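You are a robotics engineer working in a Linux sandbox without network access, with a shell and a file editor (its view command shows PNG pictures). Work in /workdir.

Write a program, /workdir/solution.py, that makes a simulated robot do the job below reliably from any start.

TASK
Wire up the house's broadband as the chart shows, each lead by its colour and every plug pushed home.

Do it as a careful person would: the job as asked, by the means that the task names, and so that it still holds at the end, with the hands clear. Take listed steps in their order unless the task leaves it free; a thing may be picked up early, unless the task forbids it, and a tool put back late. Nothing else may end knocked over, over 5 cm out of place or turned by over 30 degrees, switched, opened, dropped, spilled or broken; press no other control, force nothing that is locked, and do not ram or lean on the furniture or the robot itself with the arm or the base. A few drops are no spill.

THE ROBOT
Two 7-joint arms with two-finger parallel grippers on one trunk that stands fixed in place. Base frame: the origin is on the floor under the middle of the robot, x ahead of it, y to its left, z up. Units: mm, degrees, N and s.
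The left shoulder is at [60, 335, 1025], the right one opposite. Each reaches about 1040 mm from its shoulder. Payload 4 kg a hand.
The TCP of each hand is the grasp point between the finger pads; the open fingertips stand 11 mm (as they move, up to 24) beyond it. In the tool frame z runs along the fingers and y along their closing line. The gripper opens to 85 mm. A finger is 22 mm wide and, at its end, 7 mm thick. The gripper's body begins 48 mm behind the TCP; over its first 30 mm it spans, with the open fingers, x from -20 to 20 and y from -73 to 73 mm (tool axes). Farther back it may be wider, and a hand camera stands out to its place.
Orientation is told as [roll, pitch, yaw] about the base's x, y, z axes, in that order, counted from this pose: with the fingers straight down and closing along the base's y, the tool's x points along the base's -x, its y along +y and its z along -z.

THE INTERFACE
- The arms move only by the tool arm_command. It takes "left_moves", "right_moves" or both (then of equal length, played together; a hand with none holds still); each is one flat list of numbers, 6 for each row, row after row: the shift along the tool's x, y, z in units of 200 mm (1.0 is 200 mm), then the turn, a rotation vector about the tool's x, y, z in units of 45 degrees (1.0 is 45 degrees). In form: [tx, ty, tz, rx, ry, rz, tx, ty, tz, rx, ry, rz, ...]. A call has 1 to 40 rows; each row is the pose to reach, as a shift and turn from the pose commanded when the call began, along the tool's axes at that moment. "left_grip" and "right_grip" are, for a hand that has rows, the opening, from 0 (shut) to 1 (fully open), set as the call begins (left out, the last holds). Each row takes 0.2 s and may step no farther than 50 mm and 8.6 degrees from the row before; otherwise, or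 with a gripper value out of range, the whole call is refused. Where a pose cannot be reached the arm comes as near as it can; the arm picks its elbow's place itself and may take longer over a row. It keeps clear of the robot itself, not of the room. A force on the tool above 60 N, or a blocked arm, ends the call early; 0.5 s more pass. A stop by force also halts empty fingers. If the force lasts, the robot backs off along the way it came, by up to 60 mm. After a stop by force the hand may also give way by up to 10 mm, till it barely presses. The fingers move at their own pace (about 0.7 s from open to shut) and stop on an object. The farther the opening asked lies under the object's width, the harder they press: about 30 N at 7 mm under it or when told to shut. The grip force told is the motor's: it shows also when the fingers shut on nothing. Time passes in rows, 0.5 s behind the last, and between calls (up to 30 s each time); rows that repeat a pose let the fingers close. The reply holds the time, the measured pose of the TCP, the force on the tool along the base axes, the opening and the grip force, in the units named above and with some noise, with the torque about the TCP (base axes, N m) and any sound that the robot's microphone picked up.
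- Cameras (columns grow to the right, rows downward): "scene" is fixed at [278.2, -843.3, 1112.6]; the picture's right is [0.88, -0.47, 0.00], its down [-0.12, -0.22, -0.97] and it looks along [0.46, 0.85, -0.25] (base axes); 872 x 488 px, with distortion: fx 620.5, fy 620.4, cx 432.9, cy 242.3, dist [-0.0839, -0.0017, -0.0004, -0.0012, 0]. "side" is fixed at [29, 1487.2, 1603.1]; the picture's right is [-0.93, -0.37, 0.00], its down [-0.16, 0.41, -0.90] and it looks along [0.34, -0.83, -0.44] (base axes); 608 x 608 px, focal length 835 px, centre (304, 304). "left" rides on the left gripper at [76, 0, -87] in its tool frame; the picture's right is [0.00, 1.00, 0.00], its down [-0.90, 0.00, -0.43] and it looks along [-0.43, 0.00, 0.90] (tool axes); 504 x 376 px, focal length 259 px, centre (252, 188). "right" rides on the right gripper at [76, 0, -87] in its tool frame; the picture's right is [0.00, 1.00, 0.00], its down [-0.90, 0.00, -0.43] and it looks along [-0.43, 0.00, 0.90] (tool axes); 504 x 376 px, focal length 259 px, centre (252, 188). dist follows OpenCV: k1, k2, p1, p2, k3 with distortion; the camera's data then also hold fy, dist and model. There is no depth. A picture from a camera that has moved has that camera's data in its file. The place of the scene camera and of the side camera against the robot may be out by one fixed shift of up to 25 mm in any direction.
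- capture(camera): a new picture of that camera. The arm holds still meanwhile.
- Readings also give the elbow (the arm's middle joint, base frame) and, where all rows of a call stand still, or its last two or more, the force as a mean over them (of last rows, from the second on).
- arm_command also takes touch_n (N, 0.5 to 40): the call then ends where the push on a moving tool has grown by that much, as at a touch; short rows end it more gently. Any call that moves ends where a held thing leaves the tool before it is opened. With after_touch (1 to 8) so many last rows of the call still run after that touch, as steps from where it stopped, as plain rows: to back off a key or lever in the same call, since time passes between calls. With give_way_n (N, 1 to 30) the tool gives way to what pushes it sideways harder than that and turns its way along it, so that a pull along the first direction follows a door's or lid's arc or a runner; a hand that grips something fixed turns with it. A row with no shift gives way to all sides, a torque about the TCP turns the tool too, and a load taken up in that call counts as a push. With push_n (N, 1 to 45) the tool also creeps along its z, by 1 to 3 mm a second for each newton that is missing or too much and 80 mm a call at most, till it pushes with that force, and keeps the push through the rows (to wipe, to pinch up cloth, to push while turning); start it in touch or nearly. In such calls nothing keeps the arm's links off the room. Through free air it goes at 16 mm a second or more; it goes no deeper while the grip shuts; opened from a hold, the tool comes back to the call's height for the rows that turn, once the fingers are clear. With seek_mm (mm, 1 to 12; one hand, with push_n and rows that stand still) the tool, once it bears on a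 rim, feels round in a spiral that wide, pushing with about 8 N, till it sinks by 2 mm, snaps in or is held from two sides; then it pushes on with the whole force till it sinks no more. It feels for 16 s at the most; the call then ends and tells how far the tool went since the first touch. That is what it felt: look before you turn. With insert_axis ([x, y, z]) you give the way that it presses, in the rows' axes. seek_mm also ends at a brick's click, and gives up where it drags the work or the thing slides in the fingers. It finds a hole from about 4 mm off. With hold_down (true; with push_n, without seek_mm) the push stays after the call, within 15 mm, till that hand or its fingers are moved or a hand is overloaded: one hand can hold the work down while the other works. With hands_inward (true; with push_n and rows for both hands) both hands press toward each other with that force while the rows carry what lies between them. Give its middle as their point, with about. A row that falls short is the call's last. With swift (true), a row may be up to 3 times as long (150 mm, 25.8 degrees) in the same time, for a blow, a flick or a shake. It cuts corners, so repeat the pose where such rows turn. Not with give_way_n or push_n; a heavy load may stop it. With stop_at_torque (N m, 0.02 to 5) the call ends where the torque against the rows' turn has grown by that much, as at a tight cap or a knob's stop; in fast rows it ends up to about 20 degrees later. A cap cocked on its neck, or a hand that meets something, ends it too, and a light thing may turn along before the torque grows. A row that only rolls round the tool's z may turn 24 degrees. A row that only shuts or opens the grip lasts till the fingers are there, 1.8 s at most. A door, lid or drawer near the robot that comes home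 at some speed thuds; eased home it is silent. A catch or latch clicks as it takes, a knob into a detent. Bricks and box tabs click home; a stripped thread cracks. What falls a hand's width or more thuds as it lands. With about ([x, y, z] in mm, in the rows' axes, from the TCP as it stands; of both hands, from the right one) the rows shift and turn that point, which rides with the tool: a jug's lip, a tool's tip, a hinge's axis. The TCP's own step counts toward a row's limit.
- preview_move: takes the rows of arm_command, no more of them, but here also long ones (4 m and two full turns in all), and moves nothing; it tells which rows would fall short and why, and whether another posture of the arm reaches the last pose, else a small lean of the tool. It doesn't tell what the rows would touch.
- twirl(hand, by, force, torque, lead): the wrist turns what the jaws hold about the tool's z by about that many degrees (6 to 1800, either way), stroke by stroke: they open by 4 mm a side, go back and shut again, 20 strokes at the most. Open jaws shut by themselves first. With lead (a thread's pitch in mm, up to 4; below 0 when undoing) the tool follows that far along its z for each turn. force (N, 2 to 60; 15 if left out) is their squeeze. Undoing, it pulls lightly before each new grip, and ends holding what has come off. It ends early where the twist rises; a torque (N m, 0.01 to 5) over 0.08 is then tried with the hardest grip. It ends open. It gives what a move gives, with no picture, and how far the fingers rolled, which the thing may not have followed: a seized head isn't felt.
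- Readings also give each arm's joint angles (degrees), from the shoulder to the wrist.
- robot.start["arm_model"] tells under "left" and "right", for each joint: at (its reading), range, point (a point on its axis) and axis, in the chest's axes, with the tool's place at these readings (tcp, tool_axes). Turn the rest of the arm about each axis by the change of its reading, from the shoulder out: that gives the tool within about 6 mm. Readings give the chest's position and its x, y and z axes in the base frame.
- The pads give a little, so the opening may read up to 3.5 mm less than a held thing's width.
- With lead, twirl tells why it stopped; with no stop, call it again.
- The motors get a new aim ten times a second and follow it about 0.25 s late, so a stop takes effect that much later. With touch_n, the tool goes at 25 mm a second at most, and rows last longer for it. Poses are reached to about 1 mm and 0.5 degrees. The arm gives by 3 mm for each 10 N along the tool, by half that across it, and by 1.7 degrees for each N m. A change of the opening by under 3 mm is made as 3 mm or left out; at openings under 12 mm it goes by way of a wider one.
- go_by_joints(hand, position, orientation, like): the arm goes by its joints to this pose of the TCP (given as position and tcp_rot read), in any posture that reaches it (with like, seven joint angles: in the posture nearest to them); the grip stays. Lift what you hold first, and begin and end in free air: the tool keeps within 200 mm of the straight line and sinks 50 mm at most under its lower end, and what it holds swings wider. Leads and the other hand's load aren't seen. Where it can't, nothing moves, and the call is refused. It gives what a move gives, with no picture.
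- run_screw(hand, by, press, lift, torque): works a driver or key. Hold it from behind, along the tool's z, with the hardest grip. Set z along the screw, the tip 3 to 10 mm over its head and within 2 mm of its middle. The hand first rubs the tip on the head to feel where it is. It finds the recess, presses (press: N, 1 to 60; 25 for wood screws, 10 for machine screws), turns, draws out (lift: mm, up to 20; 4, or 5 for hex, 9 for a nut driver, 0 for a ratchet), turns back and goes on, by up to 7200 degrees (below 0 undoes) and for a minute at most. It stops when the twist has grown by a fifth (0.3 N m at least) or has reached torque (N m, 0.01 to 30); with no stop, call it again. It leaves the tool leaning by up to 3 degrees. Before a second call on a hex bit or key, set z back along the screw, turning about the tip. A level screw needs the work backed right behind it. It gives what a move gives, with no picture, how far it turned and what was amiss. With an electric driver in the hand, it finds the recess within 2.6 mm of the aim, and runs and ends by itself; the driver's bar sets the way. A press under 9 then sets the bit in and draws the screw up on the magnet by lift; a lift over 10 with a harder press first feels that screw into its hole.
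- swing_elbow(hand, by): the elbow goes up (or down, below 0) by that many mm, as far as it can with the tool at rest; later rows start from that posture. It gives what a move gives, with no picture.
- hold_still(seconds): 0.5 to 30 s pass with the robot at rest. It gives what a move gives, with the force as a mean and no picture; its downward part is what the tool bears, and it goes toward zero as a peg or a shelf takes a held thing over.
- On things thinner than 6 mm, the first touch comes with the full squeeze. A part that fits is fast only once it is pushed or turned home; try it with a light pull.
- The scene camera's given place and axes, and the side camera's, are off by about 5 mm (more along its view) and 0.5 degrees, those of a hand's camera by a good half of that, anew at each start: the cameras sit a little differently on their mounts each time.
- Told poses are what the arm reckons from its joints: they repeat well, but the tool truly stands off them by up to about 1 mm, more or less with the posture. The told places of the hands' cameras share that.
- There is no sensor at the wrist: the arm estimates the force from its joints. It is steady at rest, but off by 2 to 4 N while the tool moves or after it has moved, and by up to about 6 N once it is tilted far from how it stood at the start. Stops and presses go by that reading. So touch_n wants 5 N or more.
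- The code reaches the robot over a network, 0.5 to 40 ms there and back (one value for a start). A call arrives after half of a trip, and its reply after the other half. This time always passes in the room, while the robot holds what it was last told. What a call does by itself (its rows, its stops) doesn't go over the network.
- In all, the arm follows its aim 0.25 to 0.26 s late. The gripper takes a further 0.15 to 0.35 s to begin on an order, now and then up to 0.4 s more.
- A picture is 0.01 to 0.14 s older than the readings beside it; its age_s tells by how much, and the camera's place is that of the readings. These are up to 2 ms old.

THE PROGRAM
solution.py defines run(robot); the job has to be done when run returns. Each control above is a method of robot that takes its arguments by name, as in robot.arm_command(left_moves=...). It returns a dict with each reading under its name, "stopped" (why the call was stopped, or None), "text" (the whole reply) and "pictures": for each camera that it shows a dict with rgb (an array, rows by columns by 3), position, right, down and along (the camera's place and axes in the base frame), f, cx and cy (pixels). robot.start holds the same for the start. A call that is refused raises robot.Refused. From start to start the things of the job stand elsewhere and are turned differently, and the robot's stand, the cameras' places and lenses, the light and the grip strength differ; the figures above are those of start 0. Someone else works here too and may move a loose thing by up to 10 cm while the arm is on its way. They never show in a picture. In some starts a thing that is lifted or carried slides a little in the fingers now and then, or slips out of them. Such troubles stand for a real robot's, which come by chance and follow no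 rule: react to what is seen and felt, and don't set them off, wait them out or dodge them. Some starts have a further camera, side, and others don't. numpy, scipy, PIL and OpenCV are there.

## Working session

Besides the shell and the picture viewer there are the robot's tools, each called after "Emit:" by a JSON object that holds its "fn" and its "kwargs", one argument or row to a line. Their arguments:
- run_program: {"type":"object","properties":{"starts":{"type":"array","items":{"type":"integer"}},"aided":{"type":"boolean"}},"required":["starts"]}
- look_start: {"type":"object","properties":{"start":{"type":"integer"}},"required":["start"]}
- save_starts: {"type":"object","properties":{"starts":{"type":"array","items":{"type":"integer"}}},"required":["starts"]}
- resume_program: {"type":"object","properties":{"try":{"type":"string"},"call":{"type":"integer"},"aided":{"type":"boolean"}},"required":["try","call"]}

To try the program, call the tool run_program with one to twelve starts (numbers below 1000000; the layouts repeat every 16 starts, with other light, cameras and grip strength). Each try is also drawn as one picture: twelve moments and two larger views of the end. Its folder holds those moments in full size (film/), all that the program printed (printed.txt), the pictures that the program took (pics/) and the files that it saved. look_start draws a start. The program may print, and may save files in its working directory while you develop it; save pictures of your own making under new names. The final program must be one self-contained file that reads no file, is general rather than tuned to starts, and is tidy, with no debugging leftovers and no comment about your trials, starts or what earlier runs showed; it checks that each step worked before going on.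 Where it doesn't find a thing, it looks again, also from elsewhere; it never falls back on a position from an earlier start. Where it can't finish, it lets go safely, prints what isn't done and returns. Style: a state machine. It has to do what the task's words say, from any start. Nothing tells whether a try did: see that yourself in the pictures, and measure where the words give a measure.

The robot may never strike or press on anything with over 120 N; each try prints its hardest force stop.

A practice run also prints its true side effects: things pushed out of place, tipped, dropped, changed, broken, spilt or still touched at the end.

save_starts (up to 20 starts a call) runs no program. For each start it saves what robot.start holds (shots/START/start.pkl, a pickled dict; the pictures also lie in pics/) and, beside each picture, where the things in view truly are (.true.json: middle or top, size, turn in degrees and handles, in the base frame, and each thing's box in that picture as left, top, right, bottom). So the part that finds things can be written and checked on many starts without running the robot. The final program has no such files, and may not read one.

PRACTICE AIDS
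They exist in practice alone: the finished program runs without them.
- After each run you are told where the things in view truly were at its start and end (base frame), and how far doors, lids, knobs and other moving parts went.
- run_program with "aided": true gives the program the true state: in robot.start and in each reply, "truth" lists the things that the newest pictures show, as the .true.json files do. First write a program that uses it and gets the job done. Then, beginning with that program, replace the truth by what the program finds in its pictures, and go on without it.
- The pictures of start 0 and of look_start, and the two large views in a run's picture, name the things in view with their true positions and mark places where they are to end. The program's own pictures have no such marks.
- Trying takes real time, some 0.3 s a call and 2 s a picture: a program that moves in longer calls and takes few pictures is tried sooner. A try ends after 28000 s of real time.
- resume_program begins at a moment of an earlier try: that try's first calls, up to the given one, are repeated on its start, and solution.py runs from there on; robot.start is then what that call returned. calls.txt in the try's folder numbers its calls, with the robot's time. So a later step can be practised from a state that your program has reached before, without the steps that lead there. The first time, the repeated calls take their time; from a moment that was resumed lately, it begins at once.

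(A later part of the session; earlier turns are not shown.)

```bash
cd /workdir && cat src/p3_plugs.py src/p5_grasp.py
```

```text
# Plugs, in their own frame: origin in the middle of the body, x toward the tip, z up.
BODY_HALF = np.array([15.1, 7.75, 6.5])
BARREL_RADIUS = 6.4
BOOT_END = -27.4
CABLE_RADIUS = 2.3
ROUND_COLOUR = "black"


def ring(x, radius, count=16):
    angles = np.linspace(0, 2 * np.pi, count, endpoint=False)
    return np.stack([np.full(count, x), radius * np.cos(angles), radius * np.sin(angles)], axis=1)


def cuboid(low, high):
    return np.array(list(itertools.product(*zip(low, high))), float)


def plug_parts(colour):
    """Corner points of the convex parts that show in the plug's colour: body, boot, start of the lead."""
    if colour == ROUND_COLOUR:
        body = np.vstack([ring(side * (BODY_HALF[0] - 0.2), BARREL_RADIUS, 20) for side in (-1, 1)])
    else:
        body = np.vstack([cuboid(-half, half) for half in BODY_HALF - 1.9 + 1.9 * np.eye(3)])
    boot = np.vstack([ring(-BODY_HALF[0], 5.1, 12), ring(BOOT_END, CABLE_RADIUS, 12)])
    lead = np.vstack([ring(BOOT_END, CABLE_RADIUS, 8), ring(BOOT_END - 12, CABLE_RADIUS, 8)])
    return body, boot, lead


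def nose_length(colour):
    return 10.0 if colour == ROUND_COLOUR else 12.5


@dataclass
class Plug:
    colour: str
    centre: np.ndarray
    yaw: float
    pitch: float = 0.0
    roll: float = 0.0
    quality: float = 0.0

    @property
    def rotation(self):
        return turn(self.roll, self.pitch, self.yaw)

    def points(self, local):
        return self.centre + np.asarray(local) @ self.rotation.T

    def lowest(self):
        return self.points(plug_parts(self.colour)[0])[:, 2].min()


def tip_reach(opening):
    """How far the fingertips stand beyond the TCP: they swing forward as they shut."""
    return 11.0 + 13.0 * (1 - (max(opening - 10.0, 0.0) / 75.0) ** 2)


def gripper_parts(opening):
    """Corner points, in the tool frame, of convex parts that enclose the fingers and their links."""
    tip, gap = tip_reach(opening), opening / 2
    parts = []
    for side in (-1, 1):
        pad = cuboid([-11, gap, tip - 38], [11, gap + 7.5, tip])
        back = np.vstack([cuboid([-9, gap + 6, tip - 12], [9, gap + 9, tip - 12]),
                          cuboid([-14, gap + 2, tip - 44], [14, gap + 22, tip - 36])])
        links = np.vstack([cuboid([-20, gap + 3, tip - 50], [20, gap + 27, tip - 38]),
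                           cuboid([-20, 5, -92], [20, 55 + 0.43 * gap, -60])])
        parts += [part * [1, side, 1] for part in (pad, back, links)]
    return parts + [cuboid([-30, -42, -140], [30, 42, -74])]


def fill_hulls(view, parts, margin=0):
    """The pixels that these convex parts cover."""
    mask = np.zeros(view.rgb.shape[:2], np.uint8)
    for part in parts:
        ahead = part[(part - view.position) @ view.axes[:, 2] > 5]
        if len(ahead) >= 3:
            pixels = np.clip(view.project(ahead), -4000, 4000)
            cv2.fillConvexPoly(mask, cv2.convexHull(np.round(pixels * 8).astype(np.int32)), 1, shift=3)
    return cv2.dilate(mask, np.ones((2 * margin + 1, 2 * margin + 1), np.uint8)) > 0


class Sight:
    """A view sorted by the leads' colours, each from 0 to 1, with the table's colour as the neutral one."""

    def __init__(self, view, board, gripper):
        self.view, self.board = view, board
        self.fingers = fill_hulls(view, gripper, 1)
        self.boxes = fill_hulls(view, [board.place(0, 0, 0) + cuboid(
            [0, -BOX_HALF_LENGTH, 0], [BOX_DEPTH, BOX_HALF_LENGTH, BOX_HEIGHT]) @ turn(0, 0, board.yaw).T], 1)
        image = cv2.GaussianBlur(view.rgb.astype(np.float32), (0, 0), 0.5)
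        rows, columns = np.mgrid[0:image.shape[0]:4, 0:image.shape[1]:4]
        free = ~(self.fingers | self.boxes)[rows, columns]
        table = free & board.open_table(view.at_height(np.dstack([columns, rows]), board.table))
        neutral = np.median(image[rows, columns][table if table.sum() > 200 else free], axis=0)
        red, green, blue = np.moveaxis(image / neutral, -1, 0)
        self.colours = {
            "green": step((green - red) / (green + 0.06), 0.1, 0.48) * step(green - blue, -0.04, 0.03),
            "blue": step((blue - red) / (blue + 0.06), 0.18, 0.6) * step(blue - green, 0.03, 0.12),
            "yellow": step((green - blue) / (green + 0.06), 0.26, 0.56) * step(red - green, -0.12, -0.03),
        }
        coloured = cv2.dilate(sum(self.colours.values()), np.ones((3, 3)))
        self.colours["black"] = step((red + green + blue) / 3, 0.56, 0.34) * step(coloured, 0.8, 0.4)
        self.clutter = (np.min([red, green, blue], axis=0) < 0.66) & ~(self.fingers | self.boxes)

    def telling(self, colour):
        """Pixels that can tell whether a plug of that colour is there."""
        others = sum(mask for name, mask in self.colours.items() if name != colour and name != ROUND_COLOUR)
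        hidden = self.fingers | (others > 0.5)
        return ~(hidden | self.boxes) if colour == ROUND_COLOUR else ~hidden

    def from_above(self, colour, xs, ys, height):
        hidden = cv2.dilate((self.fingers | self.boxes).astype(np.uint8), np.ones((7, 7), np.uint8))
        mask = self.colours[colour] * (1 - hidden)
        return self.view.sample(mask.astype(np.float32), grid([0, 0, self.board.table + height], xs, [1, 0, 0], ys, [0, 1, 0]))


def distance_outside(pixels, corners):
    """Signed distance of pixels from the convex hull of the corners; negative inside."""
    hull = corners[cv2.convexHull(corners.astype(np.float32), returnPoints=False)[:, 0]]
    edges = np.roll(hull, -1, axis=0) - hull
    normals = edges[:, ::-1] * [1, -1] / np.maximum(np.linalg.norm(edges, axis=1, keepdims=True), 1e-9)
    return (pixels @ normals.T - (hull * normals).sum(axis=1)).max(axis=1)


def fit_plug(sights, plug, prior, rounds=((7.0, 1.5), (3.5, 0.4))):
    """Move the plug until its outline matches the pictures.

    prior(plug) gives what else is known, as errors in standard deviations.
    Each round is the margin looked at around the plug, and the softness of its outline, in mm.
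    """
    parts = plug_parts(plug.colour)

    def as_plug(values):
        return Plug(plug.colour, values[:3], *values[3:])

    def cover(trial, view, pixels, soft):
        outside = np.min([distance_outside(pixels, view.project(trial.points(part))) for part in parts], axis=0)
        return 0.5 - 0.5 * np.tanh(outside / soft)

    values = np.r_[plug.centre, plug.yaw, plug.pitch, plug.roll]
    for margin, softness in rounds:
        patches = []
        for sight in sights:
            scale = sight.view.focal / np.linalg.norm(values[:3] - sight.view.position)
            near = fill_hulls(sight.view, [as_plug(values).points(np.vstack(parts[:2]))], int(margin * scale) + 1)
            rows, columns = np.nonzero(near & sight.telling(plug.colour))
            keep = (rows + columns) % (2 if len(rows) > 2500 else 1) == 0
            soft = max(softness * scale, 0.9)
            mask = cv2.GaussianBlur(sight.colours[plug.colour], (0, 0), max(0.8 * soft - 0.5, 0.3))
            if len(rows) > 30:
                patches.append((sight.view, np.stack([columns, rows], axis=1)[keep].astype(float),
                                mask[rows, columns][keep], soft))
        if not patches:
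            return Plug(plug.colour, plug.centre, plug.yaw)

        def errors(trial_values):
            trial = as_plug(trial_values)
            misses = [cover(trial, view, pixels, soft) - seen for view, pixels, seen, soft in patches]
            return np.concatenate(misses + [np.asarray(prior(trial), float)])

        start = values
        values = start + least_squares(lambda change: errors(start + change - 100), np.full(6, 100.0),
                                       diff_step=5e-4, x_scale=[1, 1, 1, 3, 3, 6], ftol=2e-3, max_nfev=15).x - 100
    result = as_plug(values)
    pairs = [(cover(result, view, pixels, soft), seen) for view, pixels, seen, soft in patches]
    result.quality = min(np.minimum(*pair).sum() / max(np.maximum(*pair).sum(), 1.0) for pair in pairs)
    return result


def lying(table, give=1.0):
    """Prior for a plug that rests on the table, or a little over it on another lead."""
    def prior(plug):
        lift = plug.lowest() - table
        roll = plug.roll if plug.colour == ROUND_COLOUR else wrap(plug.roll, 90)
        return [lift / (give if lift > 0 else 0.5), plug.pitch / (3 * give), roll / (8 * give)]
    return prior


def lying_flat(table):
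    """Prior for a plug that is known to rest flat on the table."""
    def prior(plug):
        return [(plug.centre[2] - table - BODY_HALF[2]) / 0.01, plug.pitch / 0.03, plug.roll / 0.03]
    return prior


def plug_templates(pitch):
    """Top views of a plug at each yaw: positive on body and lead, negative beside and ahead of them."""
    x, y = np.meshgrid(*[np.arange(-42, 42.1, pitch)] * 2, indexing="ij")
    for yaw in range(0, 360, 10):
        along, across, _ = np.moveaxis(np.dstack([x, y, 0 * x]) @ turn(0, 0, yaw), -1, 0)
        across = abs(across)
        zones = ((0.75, (abs(along) < 12) & (across < 5.5)),
                 (0.25, (along > -38) & (along < -14) & (across < 2)),
                 (-0.35, (along > 22) & (along < 34) & (across < 9)),
                 (-0.35, (along > -38) & (along < -22) & (across > 6) & (across < 12)),
                 (-0.35, (abs(along) < 14) & (across > 13) & (across < 19)))
        yield yaw, sum(weight * zone / zone.sum() for weight, zone in zones).astype(np.float32)


def find_plugs(sight, colour, low, high):
    """The plugs of that colour that lie within these (x, y) bounds, the clearest first."""
    pitch = 1.5
    xs, ys = np.arange(low[0] - 45, high[0] + 45, pitch), np.arange(low[1] - 45, high[1] + 45, pitch)
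    top = sight.from_above(colour, xs, ys, 7.0)
    yaws, templates = zip(*plug_templates(pitch))
    scores = np.stack([cv2.filter2D(top, -1, template, borderType=cv2.BORDER_CONSTANT) for template in templates])
    best = scores.max(axis=0)
    best[:30], best[-30:], best[:, :30], best[:, -30:] = 0, 0, 0, 0
    peaks = np.argwhere((best == cv2.dilate(best, np.ones((17, 17)))) & (best > 0.5))
    table, plugs = sight.board.table, []
    for row, column in sorted(peaks, key=lambda peak: -best[tuple(peak)])[:5]:
        guess = Plug(colour, np.array([xs[row], ys[column], table + BODY_HALF[2]]), yaws[scores[:, row, column].argmax()])
        depth, offset, _ = sight.board.local(guess.centre)
        if depth > 0 and abs(offset) < BOX_HALF_LENGTH:
            continue
        plug = fit_plug([sight], guess, lying(table))
        if plug.quality > 0.55 and all(np.linalg.norm(plug.centre - other.centre) > 12 for other in plugs):
            plugs.append(plug)
    return sorted(plugs, key=lambda plug: -plug.quality)


def find_stretches(sight, colour, near, reach):
    """Straight stretches of the lead that lie in the open, as (middle, yaw toward near), the nearest first."""
    pitch = 1.5
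    xs, ys = (np.arange(middle - reach, middle + reach, pitch) for middle in near[:2])
    own = sight.from_above(colour, xs, ys, CABLE_RADIUS)
    anything = np.max([sight.from_above(name, xs, ys, CABLE_RADIUS) for name in sight.colours], axis=0)
    x, y = np.meshgrid(*[np.arange(-21, 21.1, pitch)] * 2, indexing="ij")
    scores = []
    for yaw in range(0, 180, 10):
        along, across, _ = np.moveaxis(abs(np.dstack([x, y, 0 * x]) @ turn(0, 0, yaw)), -1, 0)
        line, flanks = (along < 16) & (across < 1.2), (along < 12) & (across > 7) & (across < 19)
        scores.append(cv2.filter2D(own, -1, line / line.sum()) - 5 * cv2.filter2D(anything, -1, flanks / flanks.sum()))
    best = np.max(scores, axis=0)
    stretches = []
    for row, column in np.argwhere((best == cv2.dilate(best, np.ones((11, 11)))) & (best > 0.6)):
        middle, yaw = np.array([xs[row], ys[column], sight.board.table + CABLE_RADIUS]), 10.0 * np.argmax(scores, axis=0)[row, column]
        if sight.board.open_table(middle):
            stretches.append((middle, yaw if heading(yaw) @ (near - middle) > 0 else yaw - 180))
    return sorted(stretches, key=lambda stretch: np.linalg.norm(stretch[0] - near))


def touching(sight, first, second):
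    """Whether two leads touch or cross on the table."""
    places = grid(sight.board.place(0, 0, 4), np.arange(-180, 260, 1.5), sight.board.inward, np.arange(-640, 640, 1.5), sight.board.left)
    hidden = cv2.dilate((sight.fingers | sight.boxes).astype(np.uint8), np.ones((9, 9), np.uint8))
    masks = [cv2.dilate(sight.view.sample(sight.colours[colour] * (1 - hidden), places), np.ones((4, 4))) > 0.6
             for colour in (first, second)]
    return (masks[0] & masks[1] & sight.board.open_table(places)).sum() > 3


def read_chart(sight):
    """Each colour's two sockets as the chart draws them, or None if it can't be made out.

    The chart shows the sockets in their true order, so the coloured lines that hang from them
    name the square sockets from left to right. The one lead with round plugs joins the round ones.
    """
    plane = grid(sight.board.place(260, 0, 0), np.arange(110, 330, 2.0), UP, np.arange(400, -400, -1.0), sight.board.left)
    names = [name for name in sight.colours if name != ROUND_COLOUR]
    drawn = [sight.view.sample(sight.colours[name] * ~sight.fingers, plane) for name in names]
    votes = Counter()
    for row in np.stack([cv2.GaussianBlur(mask, (0, 0), 1.0) > 0.3 for mask in drawn], axis=1):
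        starts = np.argwhere(row[:, 1:] & ~row[:, :-1])
        order = tuple(starts[np.argsort(starts[:, 1]), 0])
        if sorted(order) == sorted(2 * list(range(len(names)))):
            votes[order] += 1
    if not votes or max(votes.values()) < max(5, 0.8 * sum(votes.values())):
        return None
    order = max(votes, key=votes.get)
    wiring = {name: [socket for socket, line in zip(SQUARE_SOCKETS, order) if names[line] == name] for name in names}
    return {**wiring, ROUND_COLOUR: list(ROUND_SOCKETS)}


HOVER_HEIGHT = 45.0
SAFE_HEIGHT = 135.0
INSERTION_PITCHES = (-40.0, -7.0)


@dataclass(frozen=True)
class Hold:
    """Where the fingers take a plug: how far along it, how wide they come down, how far over the table."""
    along: float
    opening: float
    clearance: float
    swerve: float       # how far the hand's yaw may be off the plug's; the shutting fingers turn it true
    pitch: float        # the best one
    cost: float

    @property
    def by_lead(self):
        return self.along < -BODY_HALF[0]


WIDE = Hold(-1.0, 36.0, 1.0, 24, -18, 0.0)
NARROW = Hold(-1.0, 25.0, 1.0, 12, -18, 0.3)
OVER_CABLES = Hold(-1.0, 25.0, 5.4, 12, -10, 3.0)
# A hold by the lead only serves to pull the plug out into the open.
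BY_BOOT = Hold(-35.0, 19.0, 1.0, 12, -8, 7.0)
BY_CABLE = Hold(-56.0, 22.0, 0.8, 24, -8, 8.0)
HOLDS = (WIDE, NARROW, OVER_CABLES, BY_BOOT, BY_CABLE)


@dataclass
class Grasp:
    """A way to take a plug. A backward grasp has the hand facing the plug's lead."""
    plug: Plug
    hold: Hold
    pose: Pose
    backward: bool

    @property
    def hover(self):
        return self.pose.shifted(HOVER_HEIGHT * UP)


@dataclass
class Held:
    """A plug in the fingers: its centre in the tool frame, and the hand's pitch at which it is level."""
    grasp: Grasp
    centre: np.ndarray
    pitch: float
    width: float

    @property
    def askew(self):
        """Whether a square plug is gripped by other faces than its sides."""
        return self.grasp.plug.colour != ROUND_COLOUR and not self.grasp.hold.by_lead and not 14.8 < self.width < 17.2

    @property
    def insertable(self):
        return (INSERTION_PITCHES[0] <= self.pitch <= INSERTION_PITCHES[1]
                and not (self.askew or self.grasp.backward or self.grasp.hold.by_lead))

    def pose(self, target, yaw, lean=0.0):
        return placing(self.centre, target, yaw, self.pitch, lean)

    def plug(self, pose):
        return Plug(self.grasp.plug.colour, pose.points(self.centre), pose.yaw, pose.pitch - self.pitch)


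def grasps(plug, holds, table):
    """All ways to take the plug by these holds, the best first."""
    roll = wrap(plug.roll, 180)
    rolled = plug.colour != ROUND_COLOUR and 12 < abs(roll) < 62
    ways = []
    for hold, way, swerve, lean, pitch in itertools.product(
            holds, (1, -1), (0, -12, 12, -24, 24), (0, -6, 6, -12, 12, -24, 24), (-18, -23, -28, -33, -39, -14, -10, -4, 3, 11, 19)):
        if abs(swerve) <= hold.swerve:
            level = pitch - way * plug.pitch
            best_lean = way * roll if rolled and not hold.by_lead else 0
            cost = (hold.cost + 9 * (way < 0) + abs(swerve) / 14 + abs(lean - best_lean) / 6 + abs(level - hold.pitch) / 12
                    + 3 * (not hold.by_lead and not INSERTION_PITCHES[0] + 1 < level < INSERTION_PITCHES[1] - 1))
            ways.append((cost, hold, way, swerve, lean, pitch))
    for _, hold, way, swerve, lean, pitch in sorted(ways, key=lambda entry: entry[0]):
        middle = plug.points([hold.along, 0, 0])
        leaning = (hold.opening / 2 + 6) * abs(np.sin(np.radians(lean)))
        lowest = max(table + hold.clearance + leaning, middle[2] - (9.0 if hold.by_lead else 5.5))
        if lowest < middle[2] + (-3.0 if hold.by_lead else 0.5):
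            tip = np.r_[middle[:2], lowest + 11 * abs(np.sin(np.radians(pitch - way * plug.pitch)))]
            tip[2] = max(tip[2], table + hold.clearance + leaning + 11 * abs(np.sin(np.radians(pitch))))
            pose = placing([0, 0, tip_reach(0)], tip, wrap(plug.yaw + swerve + 90 - 90 * way), pitch, lean)
            yield Grasp(plug, hold, pose, way < 0)


def crowding(sight, plug):
    """A test of whether, in this sight, another cable or plug lies in the way of a grasp's fingers."""
    table = sight.board.table
    plug_itself = fill_hulls(sight.view, [plug.points(part) for part in plug_parts(plug.colour)], 3)
    cables = (np.max(list(sight.colours.values()), axis=0) * ~(sight.fingers | sight.boxes | plug_itself)).astype(np.float32)
    size = int(8 * sight.view.focal / np.linalg.norm(plug.centre - sight.view.position))
    plugs = cv2.morphologyEx(cables, cv2.MORPH_OPEN, np.ones((size, size), np.uint8))

    def crowded(grasp):
        hold, yaw = grasp.hold, grasp.pose.yaw
        things, height = (plugs, BODY_HALF[2]) if hold is OVER_CABLES else (cables, CABLE_RADIUS)
        across = np.arange(7.0 if hold.by_lead else 11.0, hold.opening / 2 + 9)
        middle = np.r_[plug.points([hold.along, 0, 0])[:2], table + height]
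        zone = grid(middle, np.arange(-12.0, 12.1), heading(yaw), np.r_[-across, across], heading(yaw + 90))
        return (sight.view.sample(things, zone) > 0.7).sum() > 12
    return crowded


def plan_grasp(hand, plug, holds=HOLDS, sights=()):
    """The best grasp by these holds that the hand has room for, and that the sights show to be clear; or None."""
    tests = [crowding(sight, plug) for sight in sights]
    for grasp in grasps(plug, holds, hand.board.table):
        if (all(hand.fits(grasp.pose.shifted(lift * UP), grasp.hold.opening) for lift in (0, HOVER_HEIGHT, SAFE_HEIGHT))
                and not any(crowded(grasp) for crowded in tests)):
            return grasp
    return None


def measure_held(sight, expected):
    """The held plug as the hand's camera shows it. The fingers fix its yaw and roll; it may slide and pitch."""
    pivot = [-3.0, 0.0, 2.0]
    ray = expected.points(pivot) - sight.view.position

    def prior(plug):
        return [(plug.points(pivot) - expected.points(pivot)) @ ray / np.linalg.norm(ray) / 0.02,
                (plug.yaw - expected.yaw) / 0.05, plug.roll / 0.05, (plug.pitch - expected.pitch) / 15]
    return fit_plug([sight], expected, prior, rounds=((7.0, 1.5), (4.0, 0.6), (3.5, 0.4)))


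def free_spot(hand, sights, colour, wish, mate):
    """A bare place before the boxes to lay a plug down, as near the wished offset as may be."""
    board, pitch = hand.board, 4.0
    depths, offsets = np.arange(-200, 40, pitch), np.arange(-600, 600, pitch)
    places = grid(board.place(0, 0, 3), depths, board.inward, offsets, board.left)
    taken = np.zeros(places.shape[:2], bool)
    comes_along = np.linalg.norm((places - mate)[..., :2], axis=-1) > 110 if mate is not None else True
    for sight in sights:
        own = sight.view.sample(cv2.dilate(sight.colours[colour], np.ones((7, 7))), places) > 0.25
        shown = sight.view.sample(cv2.dilate(sight.clutter.astype(np.float32), np.ones((2, 2))), places) > 0.5
        taken |= shown & ~(own & comes_along) & ((depths > -165) & (depths < -8))[:, None]
    room = cv2.distanceTransform((~taken).astype(np.uint8), cv2.DIST_L2, 5) * pitch
    costs = []
    for depth, offset in itertools.product((-48, -70, -92), np.arange(-500, 501, 10)):
        rows = np.searchsorted(depths, depth + np.array([-30, -15, 0, 15]))
        clearance = room[rows, np.searchsorted(offsets, offset)].min()
        costs.append((abs(offset - wish) + abs(depth + 48) + 12 * max(38 - clearance, 0), depth, offset))
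    for _, depth, offset in sorted(costs):
        spot = board.place(depth, offset, BODY_HALF[2])
        if all(hand.fits(placing([0, 0, 21], spot, board.yaw, pitch), WIDE.opening) for pitch in (-10, -28)):
            return spot
    raise Setback("there is no place to lay the plug down")
```

```bash
cd /workdir && cat src/dev.py lg.sh seg.sh build.sh; cp -r src src_010
```

```text
# ---------------- development logging ----------------
import pickle, time as _time, traceback
np.set_printoptions(suppress=True, precision=1, linewidth=200)
CAP = 800
_LOG = open("log.txt", "w"); _S = []; _T = {}
def log(*a):
    print(*a, file=_LOG, flush=True)
_cmd = Hand.command
def _command(self, rows, opening=None, **options):
    _cmd(self, rows, opening, **options)
    _T["n"] = _T.get("n", 0) + 1
    r = self.reply; p = self.pose
    heard = [l for l in r["text"].split("\n") if l.startswith(("heard", "the "))]
    log(f"   [{r['time_s']}] {self.name[0]} n{len(rows)} {p.position} y{p.yaw:.1f} p{p.pitch:.1f} l{p.lean:.1f} F{self.reading('force')} w{self.opening} j{self.reading('joint angles').round().astype(int) if len(rows) > 5 else ''}",
        options or "", (r["stopped"] or "")[:90], heard or "")
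Hand.command = _command
_view = Hand.view
def _v(self):
    r = self.robot.capture(camera=self.name); v = View(r["pictures"][self.name], self.mount)
    _T["truth"] = r.get("truth")
    _S.append(dict(pic={k: x for k, x in v.picture.items()}, mount=self.mount.copy(), hand=self.name, pose=(self.pose.position, *self.pose.angles), w=self.opening,
                   board=self.board and (self.board.middle, self.board.yaw), truth=r.get("truth"), state=_T.get("state"), fits=[]))
    v.dev = len(_S) - 1
    log(f"   pic#{v.dev} ({r.get('taken')})")
    return v
Hand.view = _v
_fit = fit_plug
def fit_plug(sights, plug, prior, *a, **k):
    q = _fit(sights, plug, prior, *a, **k)
    for s in sights: _S[s.view.dev]["fits"].append((q.colour, q.centre, q.yaw, q.pitch, q.roll, q.quality))
    T = [t for t in (_T.get("truth") or []) if t["name"] == q.colour + " plug"]
    t = min(T, key=lambda t: np.linalg.norm(t["centre"] - q.centre)) if T else None
    log(f"      fit{[s.view.dev for s in sights]} {q.colour} {q.centre} y{q.yaw:.1f} p{q.pitch:.1f} r{q.roll:.1f} q{q.quality:.2f}",
        t and f"| true {t['centre']} y{wrap(t['yaw'] + 90):.0f} t{t['tilt']} h{t['foot_top_z'][1] - t['foot_top_z'][0]:.0f}")
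    return q
def dump():
    for s in _S:
        if "rgb" in s["pic"] and not isinstance(s["pic"]["rgb"], bytes):
            s["pic"] = dict(s["pic"], rgb=cv2.imencode(".png", s["pic"]["rgb"])[1].tobytes())
    pickle.dump(_S, open("sights.pkl", "wb"))
if "Job" in globals():
    def _wrap(name):
        f = getattr(Job, name)
        def g(self):
            _T["state"] = name; log(f"STATE {name} (call {_T.get('calls', 0)})", f"{self.lead} s{self.socket} {self.grasp_plan.plug.centre} y{wrap(self.grasp_plan.plug.yaw):.0f} p{self.grasp_plan.plug.pitch:.0f} r{self.grasp_plan.plug.roll:.0f} hold{HOLDS.index(self.grasp_plan.hold)} hp{self.grasp_plan.pose.pitch} sw{wrap(self.grasp_plan.pose.yaw - self.grasp_plan.plug.yaw, 180):.0f} l{self.grasp_plan.pose.lean} {'back' * self.grasp_plan.backward} {'move' * self.only_move}" if name in ("inspect", "grasp") else "", f"t{self.hand.reply['time_s']:.0f}")
            if self.hand.reply['time_s'] - _T.setdefault("t0", self.hand.reply['time_s']) > CAP and name != "finish":
                log("NOTE cap"); return State.FINISH
            try:
                return f(self)
            except Setback as e:
                log("SETBACK", e); raise
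        g.__name__ = name
        setattr(Job, name, g)
    for _n in State:
        if _n is not State.DONE: _wrap(_n.name.lower())
    _run = run
    def run(robot):
        t = _time.time()
        for m in ("arm_command", "capture", "go_by_joints"):
            def _c(f=getattr(robot, m)):
                def g(*a, **k):
                    _T["calls"] = _T.get("calls", 0) + 1
                    return f(*a, **k)
                return g
            try: setattr(robot, m, _c())
            except Exception as e: log("no count", e)
        try: _run(robot)
        except Exception: log(traceback.format_exc()); raise
        finally: dump(); log("real", _time.time() - t)
#!/bin/bash
# brief log
grep -E "^(STATE (grasp|set_down|recover)|SETBACK|HELD|INS|HOME|VERIFY|real|Traceback|NOTE)" runs/$1/log.txt | sed -e 's/np.float64//g; s/array//g; s/stopped in row/row/; s/the force on the tool changed.*/touch/' | cut -c1-${2:-130}
#!/bin/bash
# seg.sh run fromcall tocall : detailed log between the states at these calls
awk -v a=$2 -v b=$3 '/^STATE/{match($0,/call [0-9]+/); n=substr($0,RSTART+5,RLENGTH-5)+0} n>=a&&n<b' runs/$1/log.txt | sed -e 's/np.float64//g; s/array//g; s/stopped in row/row/; s/the force on the tool changed[^[]*/touch/; s/ j\[[^]]*\]//; s/ j / /; s/  */ /g' | grep -v "pic#" | uniq | cut -c1-${4:-150}
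#!/bin/bash
cd /workdir; cat src/p*.py > sol.py; cp sol.py solution.py
for f in "$@"; do cat src/$f.py >> solution.py; done
python3 -m py_compile solution.py
```

Emit:
{"fn": "run_program", "kwargs": {
  "starts": [38,39,41,33,35,37,40,43,47,34,32,42]
}}

```text
start 38: the program ran to its end; ended at 414 s after 283 calls; force stops 0; side effects: none; picture: runs/010_start38/film.png
truly, at the start (base frame, mm): yellow lead middle [795.0, 222.0, 783.0]; yellow plug middle [864.0, 309.0, 746.0], turned -56.0 degrees; yellow plug middle [897.0, 261.0, 746.0], turned -56.0 degrees; black lead middle [570.0, 372.0, 743.0]; black plug middle [684.0, 325.0, 746.0], turned -126.0 degrees; black plug middle [649.0, 278.0, 746.0], turned -126.0 degrees; blue lead middle [754.0, -445.0, 743.0]; blue plug middle [863.0, -384.0, 746.0], turned -74.0 degrees; blue plug middle [878.0, -440.0, 746.0], turned -74.0 degrees; green lead middle [611.0, -417.0, 744.0]; green plug middle [730.0, -380.0, 746.0], turned -86.0 degrees; green plug middle [733.0, -437.0, 747.0], turned -87.0 degrees
truly, at the end (base frame, mm): yellow lead middle [558.0, 68.0, 802.0]; yellow plug middle [667.0, 175.0, 788.0], turned -90.0 degrees; yellow plug middle [666.0, -27.0, 788.0], turned -90.0 degrees; black lead middle [550.0, 57.0, 761.0]; black plug middle [665.0, 95.0, 788.0], turned -90.0 degrees; black plug middle [665.0, 23.0, 788.0], turned -90.0 degrees; blue lead middle [557.0, -176.0, 767.0]; blue plug middle [666.0, -77.0, 788.0], turned -90.0 degrees; blue plug middle [666.0, -274.0, 788.0], turned -90.0 degrees; green lead middle [550.0, -164.0, 761.0]; green plug middle [666.0, -127.0, 788.0], turned -90.0 degrees; green plug middle [666.0, -202.0, 788.0],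 turned -90.0 degrees
green: LAN 2 to DOWNSTAIRS
blue: LAN 1 to UPSTAIRS
yellow: LINE to WAN
black: POWER 12 V to ROUTER 12 V
grasp (yellow): the left hand stopped 3 mm off its aim
carry (green): the plug has slid in the fingers
all plugs are home

start 39: the program ran to its end; ended at 381 s after 274 calls; force stops 0; side effects: none; picture: runs/010_start39/film.png
truly, at the start (base frame, mm): yellow lead middle [760.0, 317.0, 743.0]; yellow plug middle [857.0, 382.0, 746.0], turned -58.0 degrees; yellow plug middle [888.0, 333.0, 746.0], turned -58.0 degrees; black lead middle [522.0, 306.0, 742.0]; black plug middle [626.0, 370.0, 746.0], turned -73.0 degrees; black plug middle [643.0, 315.0, 746.0], turned -73.0 degrees; blue lead middle [761.0, -404.0, 743.0]; blue plug middle [841.0, -304.0, 746.0], turned -62.0 degrees; blue plug middle [868.0, -356.0, 746.0], turned -62.0 degrees; green lead middle [567.0, -382.0, 743.0]; green plug middle [685.0, -343.0, 746.0], turned -85.0 degrees; green plug middle [690.0, -401.0, 746.0], turned -85.0 degrees
truly, at the end (base frame, mm): yellow lead middle [559.0, 132.0, 764.0]; yellow plug middle [666.0, 226.0, 787.0], turned -90.0 degrees; yellow plug middle [666.0, 23.0, 787.0], turned -90.0 degrees; black lead middle [548.0, 108.0, 764.0]; black plug middle [663.0, 145.0, 788.0], turned -90.0 degrees; black plug middle [665.0, 73.0, 788.0], turned -90.0 degrees; blue lead middle [558.0, -134.0, 767.0]; blue plug middle [666.0, -27.0, 788.0], turned -90.0 degrees; blue plug middle [666.0, -224.0, 788.0], turned -90.0 degrees; green lead middle [550.0, -114.0, 761.0]; green plug middle [666.0, -77.0, 788.0], turned -90.0 degrees; green plug middle [666.0, -152.0, 788.0], turned -90.0 degrees
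green: LAN 2 to DOWNSTAIRS
blue: LAN 1 to UPSTAIRS
yellow: LINE to WAN
black: POWER 12 V to ROUTER 12 V
insert (black): the plug doesn't snap home
all plugs are home

start 41: the program ran to its end; ended at 411 s after 291 calls; force stops 0; side effects: none; picture: runs/010_start41/film.png
truly, at the start (base frame, mm): yellow lead middle [566.0, 513.0, 744.0]; yellow plug middle [691.0, 517.0, 746.0], turned -101.0 degrees; yellow plug middle [679.0, 473.0, 747.0], turned -92.0 degrees; black lead middle [635.0, 422.0, 746.0]; black plug middle [747.0, 372.0, 746.0], turned -125.0 degrees; black plug middle [714.0, 330.0, 746.0], turned -127.0 degrees; blue lead middle [568.0, -463.0, 743.0]; blue plug middle [692.0, -450.0, 746.0], turned -98.0 degrees; blue plug middle [684.0, -507.0, 746.0], turned -98.0 degrees; green lead middle [680.0, -381.0, 743.0]; green plug middle [802.0, -359.0, 746.0], turned -94.0 degrees; green plug middle [799.0, -417.0, 746.0], turned -94.0 degrees
truly, at the end (base frame, mm): yellow lead middle [558.0, 123.0, 765.0]; yellow plug middle [666.0, 226.0, 787.0], turned -90.0 degrees; yellow plug middle [666.0, 23.0, 788.0], turned -91.0 degrees; black lead middle [549.0, 114.0, 762.0]; black plug middle [665.0, 145.0, 788.0], turned -90.0 degrees; black plug middle [664.0, 73.0, 787.0], turned -91.0 degrees; blue lead middle [557.0, -125.0, 767.0]; blue plug middle [666.0, -27.0, 788.0], turned -90.0 degrees; blue plug middle [666.0, -224.0, 788.0], turned -90.0 degrees; green lead middle [550.0, -115.0, 761.0]; green plug middle [666.0, -77.0, 788.0], turned -90.0 degrees; green plug middle [666.0, -152.0, 788.0], turned -90.0 degrees
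green: LAN 2 to DOWNSTAIRS
blue: LAN 1 to UPSTAIRS
yellow: LINE to WAN
black: POWER 12 V to ROUTER 12 V
grasp (black): the fingers shut to 0.0 mm, which isn't the plug's width
carry (yellow): the plug has slid in the fingers
all plugs are home

start 33: the program ran to its end; ended at 403 s after 291 calls; force stops 0; side effects: none; picture: runs/010_start33/film.png
truly, at the start (base frame, mm): yellow lead middle [566.0, 484.0, 743.0]; yellow plug middle [687.0, 458.0, 746.0], turned -115.0 degrees; yellow plug middle [662.0, 406.0, 746.0], turned -115.0 degrees; black lead middle [677.0, 444.0, 749.0]; black plug middle [798.0, 447.0, 746.0], turned -103.0 degrees; black plug middle [785.0, 391.0, 746.0], turned -103.0 degrees; blue lead middle [733.0, -483.0, 743.0]; blue plug middle [821.0, -395.0, 746.0], turned -59.0 degrees; blue plug middle [851.0, -445.0, 746.0], turned -59.0 degrees; green lead middle [681.0, -355.0, 743.0]; green plug middle [779.0, -279.0, 746.0], turned -66.0 degrees; green plug middle [803.0, -333.0, 746.0], turned -66.0 degrees
truly, at the end (base frame, mm): yellow lead middle [557.0, 173.0, 770.0]; yellow plug middle [667.0, 276.0, 788.0], turned -90.0 degrees; yellow plug middle [666.0, 73.0, 788.0], turned -91.0 degrees; black lead middle [551.0, 157.0, 762.0]; black plug middle [665.0, 195.0, 788.0], turned -90.0 degrees; black plug middle [665.0, 123.0, 788.0], turned -90.0 degrees; blue lead middle [557.0, -76.0, 767.0]; blue plug middle [666.0, 23.0, 788.0], turned -90.0 degrees; blue plug middle [666.0, -174.0, 788.0], turned -90.0 degrees; green lead middle [550.0, -65.0, 761.0]; green plug middle [666.0, -27.0, 787.0], turned -90.0 degrees; green plug middle [666.0, -102.0, 788.0], turned -90.0 degrees
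green: LAN 2 to DOWNSTAIRS
blue: LAN 1 to UPSTAIRS
yellow: LINE to WAN
black: POWER 12 V to ROUTER 12 V
insert (black): the plug doesn't snap home
all plugs are home

start 35: the program ran to its end; ended at 514 s after 346 calls; force stops 0; side effects: none; picture: runs/010_start35/film.png
truly, at the start (base frame, mm): yellow lead middle [747.0, 454.0, 743.0]; yellow plug middle [871.0, 442.0, 746.0], turned -109.0 degrees; yellow plug middle [852.0, 387.0, 746.0], turned -109.0 degrees; black lead middle [629.0, 364.0, 743.0]; black plug middle [751.0, 374.0, 746.0], turned -99.0 degrees; black plug middle [742.0, 317.0, 746.0], turned -99.0 degrees; blue lead middle [733.0, -404.0, 743.0]; blue plug middle [847.0, -345.0, 746.0], turned -99.0 degrees; blue plug middle [838.0, -402.0, 746.0], turned -99.0 degrees; green lead middle [566.0, -364.0, 743.0]; green plug middle [685.0, -329.0, 746.0], turned -87.0 degrees; green plug middle [688.0, -387.0, 746.0], turned -87.0 degrees
truly, at the end (base frame, mm): yellow lead middle [558.0, 124.0, 766.0]; yellow plug middle [666.0, 226.0, 787.0], turned -90.0 degrees; yellow plug middle [666.0, 23.0, 788.0], turned -91.0 degrees; black lead middle [550.0, 108.0, 761.0]; black plug middle [665.0, 145.0, 788.0], turned -90.0 degrees; black plug middle [665.0, 73.0, 788.0], turned -90.0 degrees; blue lead middle [560.0, -137.0, 764.0]; blue plug middle [666.0, -27.0, 788.0], turned -90.0 degrees; blue plug middle [666.0, -224.0, 788.0], turned -90.0 degrees; green lead middle [555.0, -133.0, 780.0]; green plug middle [666.0, -77.0, 788.0], turned -90.0 degrees; green plug middle [664.0, -153.0, 788.0], turned -87.0 degrees
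green: LAN 2 to DOWNSTAIRS
blue: LAN 1 to UPSTAIRS
yellow: LINE to WAN
black: POWER 12 V to ROUTER 12 V
grasp (blue): the right hand stopped 33 mm off its aim
set_down (blue): the right hand stopped 68 mm off its aim
set_down (blue): the right hand stopped 90 mm off its aim
grasp (blue): the right hand stopped 3 mm off its aim
inspect (blue): the plug is no longer where it was seen
set_down (blue): the right hand stopped 46 mm off its aim
set_down (blue): the right hand stopped 88 mm off its aim
grasp (blue): the right hand stopped 9 mm off its aim
all plugs are home

start 37: the program ran to its end; ended at 352 s after 257 calls; force stops 0; side effects: none; picture: runs/010_start37/film.png
truly, at the start (base frame, mm): yellow lead middle [750.0, 396.0, 743.0]; yellow plug middle [831.0, 490.0, 746.0], turned -54.0 degrees; yellow plug middle [865.0, 443.0, 746.0], turned -54.0 degrees; black lead middle [609.0, 375.0, 744.0]; black plug middle [731.0, 381.0, 747.0], turned -101.0 degrees; black plug middle [721.0, 325.0, 746.0], turned -101.0 degrees; blue lead middle [739.0, -490.0, 743.0]; blue plug middle [859.0, -458.0, 746.0], turned -88.0 degrees; blue plug middle [861.0, -516.0, 746.0], turned -88.0 degrees; green lead middle [586.0, -364.0, 743.0]; green plug middle [699.0, -312.0, 746.0], turned -79.0 degrees; green plug middle [710.0, -369.0, 746.0], turned -79.0 degrees
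truly, at the end (base frame, mm): yellow lead middle [558.0, 124.0, 767.0]; yellow plug middle [667.0, 226.0, 788.0], turned -90.0 degrees; yellow plug middle [666.0, 23.0, 788.0], turned -91.0 degrees; black lead middle [550.0, 107.0, 761.0]; black plug middle [665.0, 145.0, 788.0], turned -90.0 degrees; black plug middle [665.0, 73.0, 787.0], turned -90.0 degrees; blue lead middle [557.0, -126.0, 767.0]; blue plug middle [666.0, -27.0, 788.0], turned -89.0 degrees; blue plug middle [666.0, -224.0, 788.0], turned -90.0 degrees; green lead middle [550.0, -114.0, 761.0]; green plug middle [666.0, -77.0, 788.0], turned -90.0 degrees; green plug middle [666.0, -152.0, 788.0], turned -90.0 degrees
green: LAN 2 to DOWNSTAIRS
blue: LAN 1 to UPSTAIRS
yellow: LINE to WAN
black: POWER 12 V to ROUTER 12 V
carry (black): the plug has slid in the fingers
all plugs are home

start 40: the program ran to its end; ended at 474 s after 338 calls; force stops 0; side effects: none; picture: runs/010_start40/film.png
truly, at the start (base frame, mm): yellow lead middle [696.0, 505.0, 743.0]; yellow plug middle [820.0, 497.0, 746.0], turned -107.0 degrees; yellow plug middle [803.0, 442.0, 746.0], turned -107.0 degrees; black lead middle [688.0, 312.0, 743.0]; black plug middle [781.0, 383.0, 746.0], turned -58.0 degrees; black plug middle [812.0, 334.0, 746.0], turned -58.0 degrees; blue lead middle [544.0, -416.0, 743.0]; blue plug middle [665.0, -447.0, 746.0], turned -119.0 degrees; blue plug middle [637.0, -497.0, 746.0], turned -119.0 degrees; green lead middle [566.0, -324.0, 743.0]; green plug middle [688.0, -305.0, 746.0], turned -94.0 degrees; green plug middle [684.0, -363.0, 746.0], turned -94.0 degrees
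truly, at the end (base frame, mm): yellow lead middle [558.0, 124.0, 767.0]; yellow plug middle [666.0, 226.0, 788.0], turned -90.0 degrees; yellow plug middle [666.0, 23.0, 788.0], turned -90.0 degrees; black lead middle [551.0, 121.0, 761.0]; black plug middle [665.0, 145.0, 788.0], turned -90.0 degrees; black plug middle [665.0, 73.0, 788.0], turned -90.0 degrees; blue lead middle [556.0, -126.0, 767.0]; blue plug middle [665.0, -28.0, 788.0], turned -89.0 degrees; blue plug middle [666.0, -224.0, 788.0], turned -90.0 degrees; green lead middle [550.0, -114.0, 761.0]; green plug middle [666.0, -77.0, 788.0], turned -90.0 degrees; green plug middle [666.0, -152.0, 788.0], turned -90.0 degrees
green: LAN 2 to DOWNSTAIRS
blue: LAN 1 to UPSTAIRS
yellow: LINE to WAN
black: POWER 12 V to ROUTER 12 V
insert (black): the plug doesn't snap home
insert (black): the plug doesn't snap home
carry (yellow): the plug has slid in the fingers
carry (green): the plug has slid in the fingers
all plugs are home

start 43: the program ran to its end; ended at 318 s after 230 calls; force stops 0; side effects: none; picture: runs/010_start43/film.png
truly, at the start (base frame, mm): yellow lead middle [644.0, 341.0, 743.0]; yellow plug middle [751.0, 405.0, 746.0], turned -72.0 degrees; yellow plug middle [768.0, 350.0, 746.0], turned -72.0 degrees; black lead middle [724.0, 300.0, 743.0]; black plug middle [849.0, 311.0, 746.0], turned -125.0 degrees; black plug middle [816.0, 263.0, 746.0], turned -125.0 degrees; blue lead middle [779.0, -522.0, 743.0]; blue plug middle [881.0, -446.0, 746.0], turned -74.0 degrees; blue plug middle [897.0, -502.0, 746.0], turned -74.0 degrees; green lead middle [605.0, -442.0, 743.0]; green plug middle [729.0, -439.0, 746.0], turned -102.0 degrees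; green plug middle [717.0, -495.0, 746.0], turned -102.0 degrees
truly, at the end (base frame, mm): yellow lead middle [558.0, 23.0, 766.0]; yellow plug middle [666.0, 126.0, 788.0], turned -90.0 degrees; yellow plug middle [666.0, -77.0, 788.0], turned -90.0 degrees; black lead middle [567.0, -38.0, 765.0]; black plug middle [663.0, 45.0, 788.0], turned -90.0 degrees; black plug middle [665.0, -27.0, 787.0], turned -90.0 degrees; blue lead middle [557.0, -232.0, 767.0]; blue plug middle [666.0, -127.0, 788.0], turned -89.0 degrees; blue plug middle [666.0, -324.0, 788.0], turned -91.0 degrees; green lead middle [550.0, -214.0, 761.0]; green plug middle [666.0, -177.0, 788.0], turned -90.0 degrees; green plug middle [666.0, -252.0, 788.0], turned -90.0 degrees
green: LAN 2 to DOWNSTAIRS
blue: LAN 1 to UPSTAIRS
yellow: LINE to WAN
black: POWER 12 V to ROUTER 12 V
all plugs are home

start 47: the program ran to its end; ended at 351 s after 257 calls; force stops 0; side effects: none; picture: runs/010_start47/film.png
truly, at the start (base frame, mm): yellow lead middle [650.0, 473.0, 743.0]; yellow plug middle [775.0, 472.0, 746.0], turned -104.0 degrees; yellow plug middle [761.0, 416.0, 746.0], turned -104.0 degrees; black lead middle [627.0, 364.0, 743.0]; black plug middle [750.0, 369.0, 746.0], turned -101.0 degrees; black plug middle [738.0, 312.0, 746.0], turned -101.0 degrees; blue lead middle [747.0, -411.0, 743.0]; blue plug middle [867.0, -381.0, 746.0], turned -89.0 degrees; blue plug middle [868.0, -439.0, 746.0], turned -89.0 degrees; green lead middle [505.0, -241.0, 741.0]; green plug middle [626.0, -213.0, 746.0], turned -90.0 degrees; green plug middle [625.0, -271.0, 746.0], turned -90.0 degrees
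truly, at the end (base frame, mm): yellow lead middle [558.0, 123.0, 767.0]; yellow plug middle [666.0, 225.0, 788.0], turned -90.0 degrees; yellow plug middle [666.0, 23.0, 787.0], turned -91.0 degrees; black lead middle [550.0, 107.0, 761.0]; black plug middle [665.0, 145.0, 788.0], turned -90.0 degrees; black plug middle [665.0, 73.0, 788.0], turned -90.0 degrees; blue lead middle [557.0, -126.0, 766.0]; blue plug middle [666.0, -27.0, 788.0], turned -90.0 degrees; blue plug middle [666.0, -224.0, 787.0], turned -90.0 degrees; green lead middle [550.0, -114.0, 761.0]; green plug middle [666.0, -77.0, 788.0], turned -90.0 degrees; green plug middle [666.0, -152.0, 788.0], turned -90.0 degrees
green: LAN 2 to DOWNSTAIRS
blue: LAN 1 to UPSTAIRS
yellow: LINE to WAN
black: POWER 12 V to ROUTER 12 V
carry (green): the plug has slid in the fingers
all plugs are home

start 34: the program ran to its end; ended at 330 s after 236 calls; force stops 0; side effects: none; picture: runs/010_start34/film.png
truly, at the start (base frame, mm): yellow lead middle [606.0, 356.0, 743.0]; yellow plug middle [715.0, 417.0, 746.0], turned -74.0 degrees; yellow plug middle [731.0, 361.0, 746.0], turned -74.0 degrees; black lead middle [661.0, 206.0, 743.0]; black plug middle [747.0, 294.0, 746.0], turned -58.0 degrees; black plug middle [778.0, 245.0, 746.0], turned -58.0 degrees; blue lead middle [742.0, -617.0, 743.0]; blue plug middle [826.0, -525.0, 746.0], turned -56.0 degrees; blue plug middle [858.0, -574.0, 746.0], turned -56.0 degrees; green lead middle [593.0, -478.0, 743.0]; green plug middle [712.0, -443.0, 746.0], turned -87.0 degrees; green plug middle [714.0, -501.0, 746.0], turned -88.0 degrees
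truly, at the end (base frame, mm): yellow lead middle [558.0, 23.0, 767.0]; yellow plug middle [667.0, 125.0, 788.0], turned -90.0 degrees; yellow plug middle [666.0, -77.0, 788.0], turned -90.0 degrees; black lead middle [550.0, 8.0, 761.0]; black plug middle [665.0, 45.0, 788.0], turned -90.0 degrees; black plug middle [665.0, -27.0, 788.0], turned -90.0 degrees; blue lead middle [556.0, -226.0, 767.0]; blue plug middle [665.0, -127.0, 788.0], turned -89.0 degrees; blue plug middle [666.0, -324.0, 788.0], turned -90.0 degrees; green lead middle [550.0, -214.0, 761.0]; green plug middle [666.0, -177.0, 788.0], turned -90.0 degrees; green plug middle [666.0, -252.0, 788.0], turned -90.0 degrees
green: LAN 2 to DOWNSTAIRS
blue: LAN 1 to UPSTAIRS
yellow: LINE to WAN
black: POWER 12 V to ROUTER 12 V
all plugs are home

start 32: the program ran to its end; ended at 358 s after 261 calls; force stops 0; side effects: none; picture: runs/010_start32/film.png
truly, at the start (base frame, mm): yellow lead middle [571.0, 457.0, 760.0]; yellow plug middle [680.0, 505.0, 748.0], turned -157.0 degrees; yellow plug middle [694.0, 447.0, 749.0], turned -5.0 degrees; black lead middle [643.0, 387.0, 743.0]; black plug middle [765.0, 380.0, 746.0], turned -106.0 degrees; blue lead middle [729.0, -376.0, 743.0]; blue plug middle [853.0, -372.0, 746.0], turned -102.0 degrees; blue plug middle [841.0, -429.0, 746.0], turned -102.0 degrees; green lead middle [513.0, -255.0, 742.0]; green plug middle [633.0, -226.0, 746.0], turned -90.0 degrees; green plug middle [633.0, -284.0, 746.0], turned -90.0 degrees
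truly, at the end (base frame, mm): yellow lead middle [558.0, 124.0, 767.0]; yellow plug middle [667.0, 226.0, 788.0], turned -90.0 degrees; yellow plug middle [666.0, 23.0, 788.0], turned -91.0 degrees; black lead middle [550.0, 107.0, 760.0]; black plug middle [664.0, 145.0, 788.0], turned -90.0 degrees; black plug middle [665.0, 73.0, 788.0], turned -90.0 degrees; blue lead middle [556.0, -125.0, 767.0]; blue plug middle [666.0, -27.0, 788.0], turned -89.0 degrees; blue plug middle [666.0, -224.0, 788.0], turned -90.0 degrees; green lead middle [550.0, -114.0, 761.0]; green plug middle [666.0, -77.0, 788.0], turned -90.0 degrees; green plug middle [666.0, -152.0, 788.0], turned -90.0 degrees
green: LAN 2 to DOWNSTAIRS
blue: LAN 1 to UPSTAIRS
yellow: LINE to WAN
black: POWER 12 V to ROUTER 12 V
all plugs are home

start 42: the program ran to its end; ended at 396 s after 278 calls; force stops 0; side effects: none; picture: runs/010_start42/film.png
truly, at the start (base frame, mm): yellow lead middle [555.0, 425.0, 743.0]; yellow plug middle [630.0, 524.0, 746.0], turned -51.0 degrees; yellow plug middle [667.0, 479.0, 746.0], turned -51.0 degrees; black lead middle [668.0, 365.0, 743.0]; black plug middle [779.0, 417.0, 746.0], turned -79.0 degrees; black plug middle [790.0, 360.0, 746.0], turned -79.0 degrees; blue lead middle [517.0, -319.0, 742.0]; blue plug middle [640.0, -302.0, 746.0], turned -96.0 degrees; blue plug middle [634.0, -360.0, 746.0], turned -96.0 degrees; green lead middle [756.0, -251.0, 753.0]; green plug middle [882.0, -250.0, 746.0], turned -114.0 degrees; green plug middle [858.0, -303.0, 746.0], turned -114.0 degrees
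truly, at the end (base frame, mm): yellow lead middle [559.0, 174.0, 764.0]; yellow plug middle [667.0, 275.0, 788.0], turned -90.0 degrees; yellow plug middle [666.0, 73.0, 788.0], turned -90.0 degrees; black lead middle [549.0, 156.0, 763.0]; black plug middle [665.0, 195.0, 788.0], turned -90.0 degrees; black plug middle [664.0, 122.0, 787.0], turned -88.0 degrees; blue lead middle [558.0, -75.0, 764.0]; blue plug middle [666.0, 23.0, 788.0], turned -90.0 degrees; blue plug middle [666.0, -174.0, 788.0], turned -90.0 degrees; green lead middle [550.0, -83.0, 775.0]; green plug middle [666.0, -28.0, 788.0], turned -89.0 degrees; green plug middle [666.0, -102.0, 788.0], turned -90.0 degrees
green: LAN 2 to DOWNSTAIRS
blue: LAN 1 to UPSTAIRS
yellow: LINE to WAN
black: POWER 12 V to ROUTER 12 V
inspect (green): the plug is no longer where it was seen
inspect (green): the plug is no longer where it was seen
grasp (green): the right hand stopped 6 mm off its aim
all plugs are home
```

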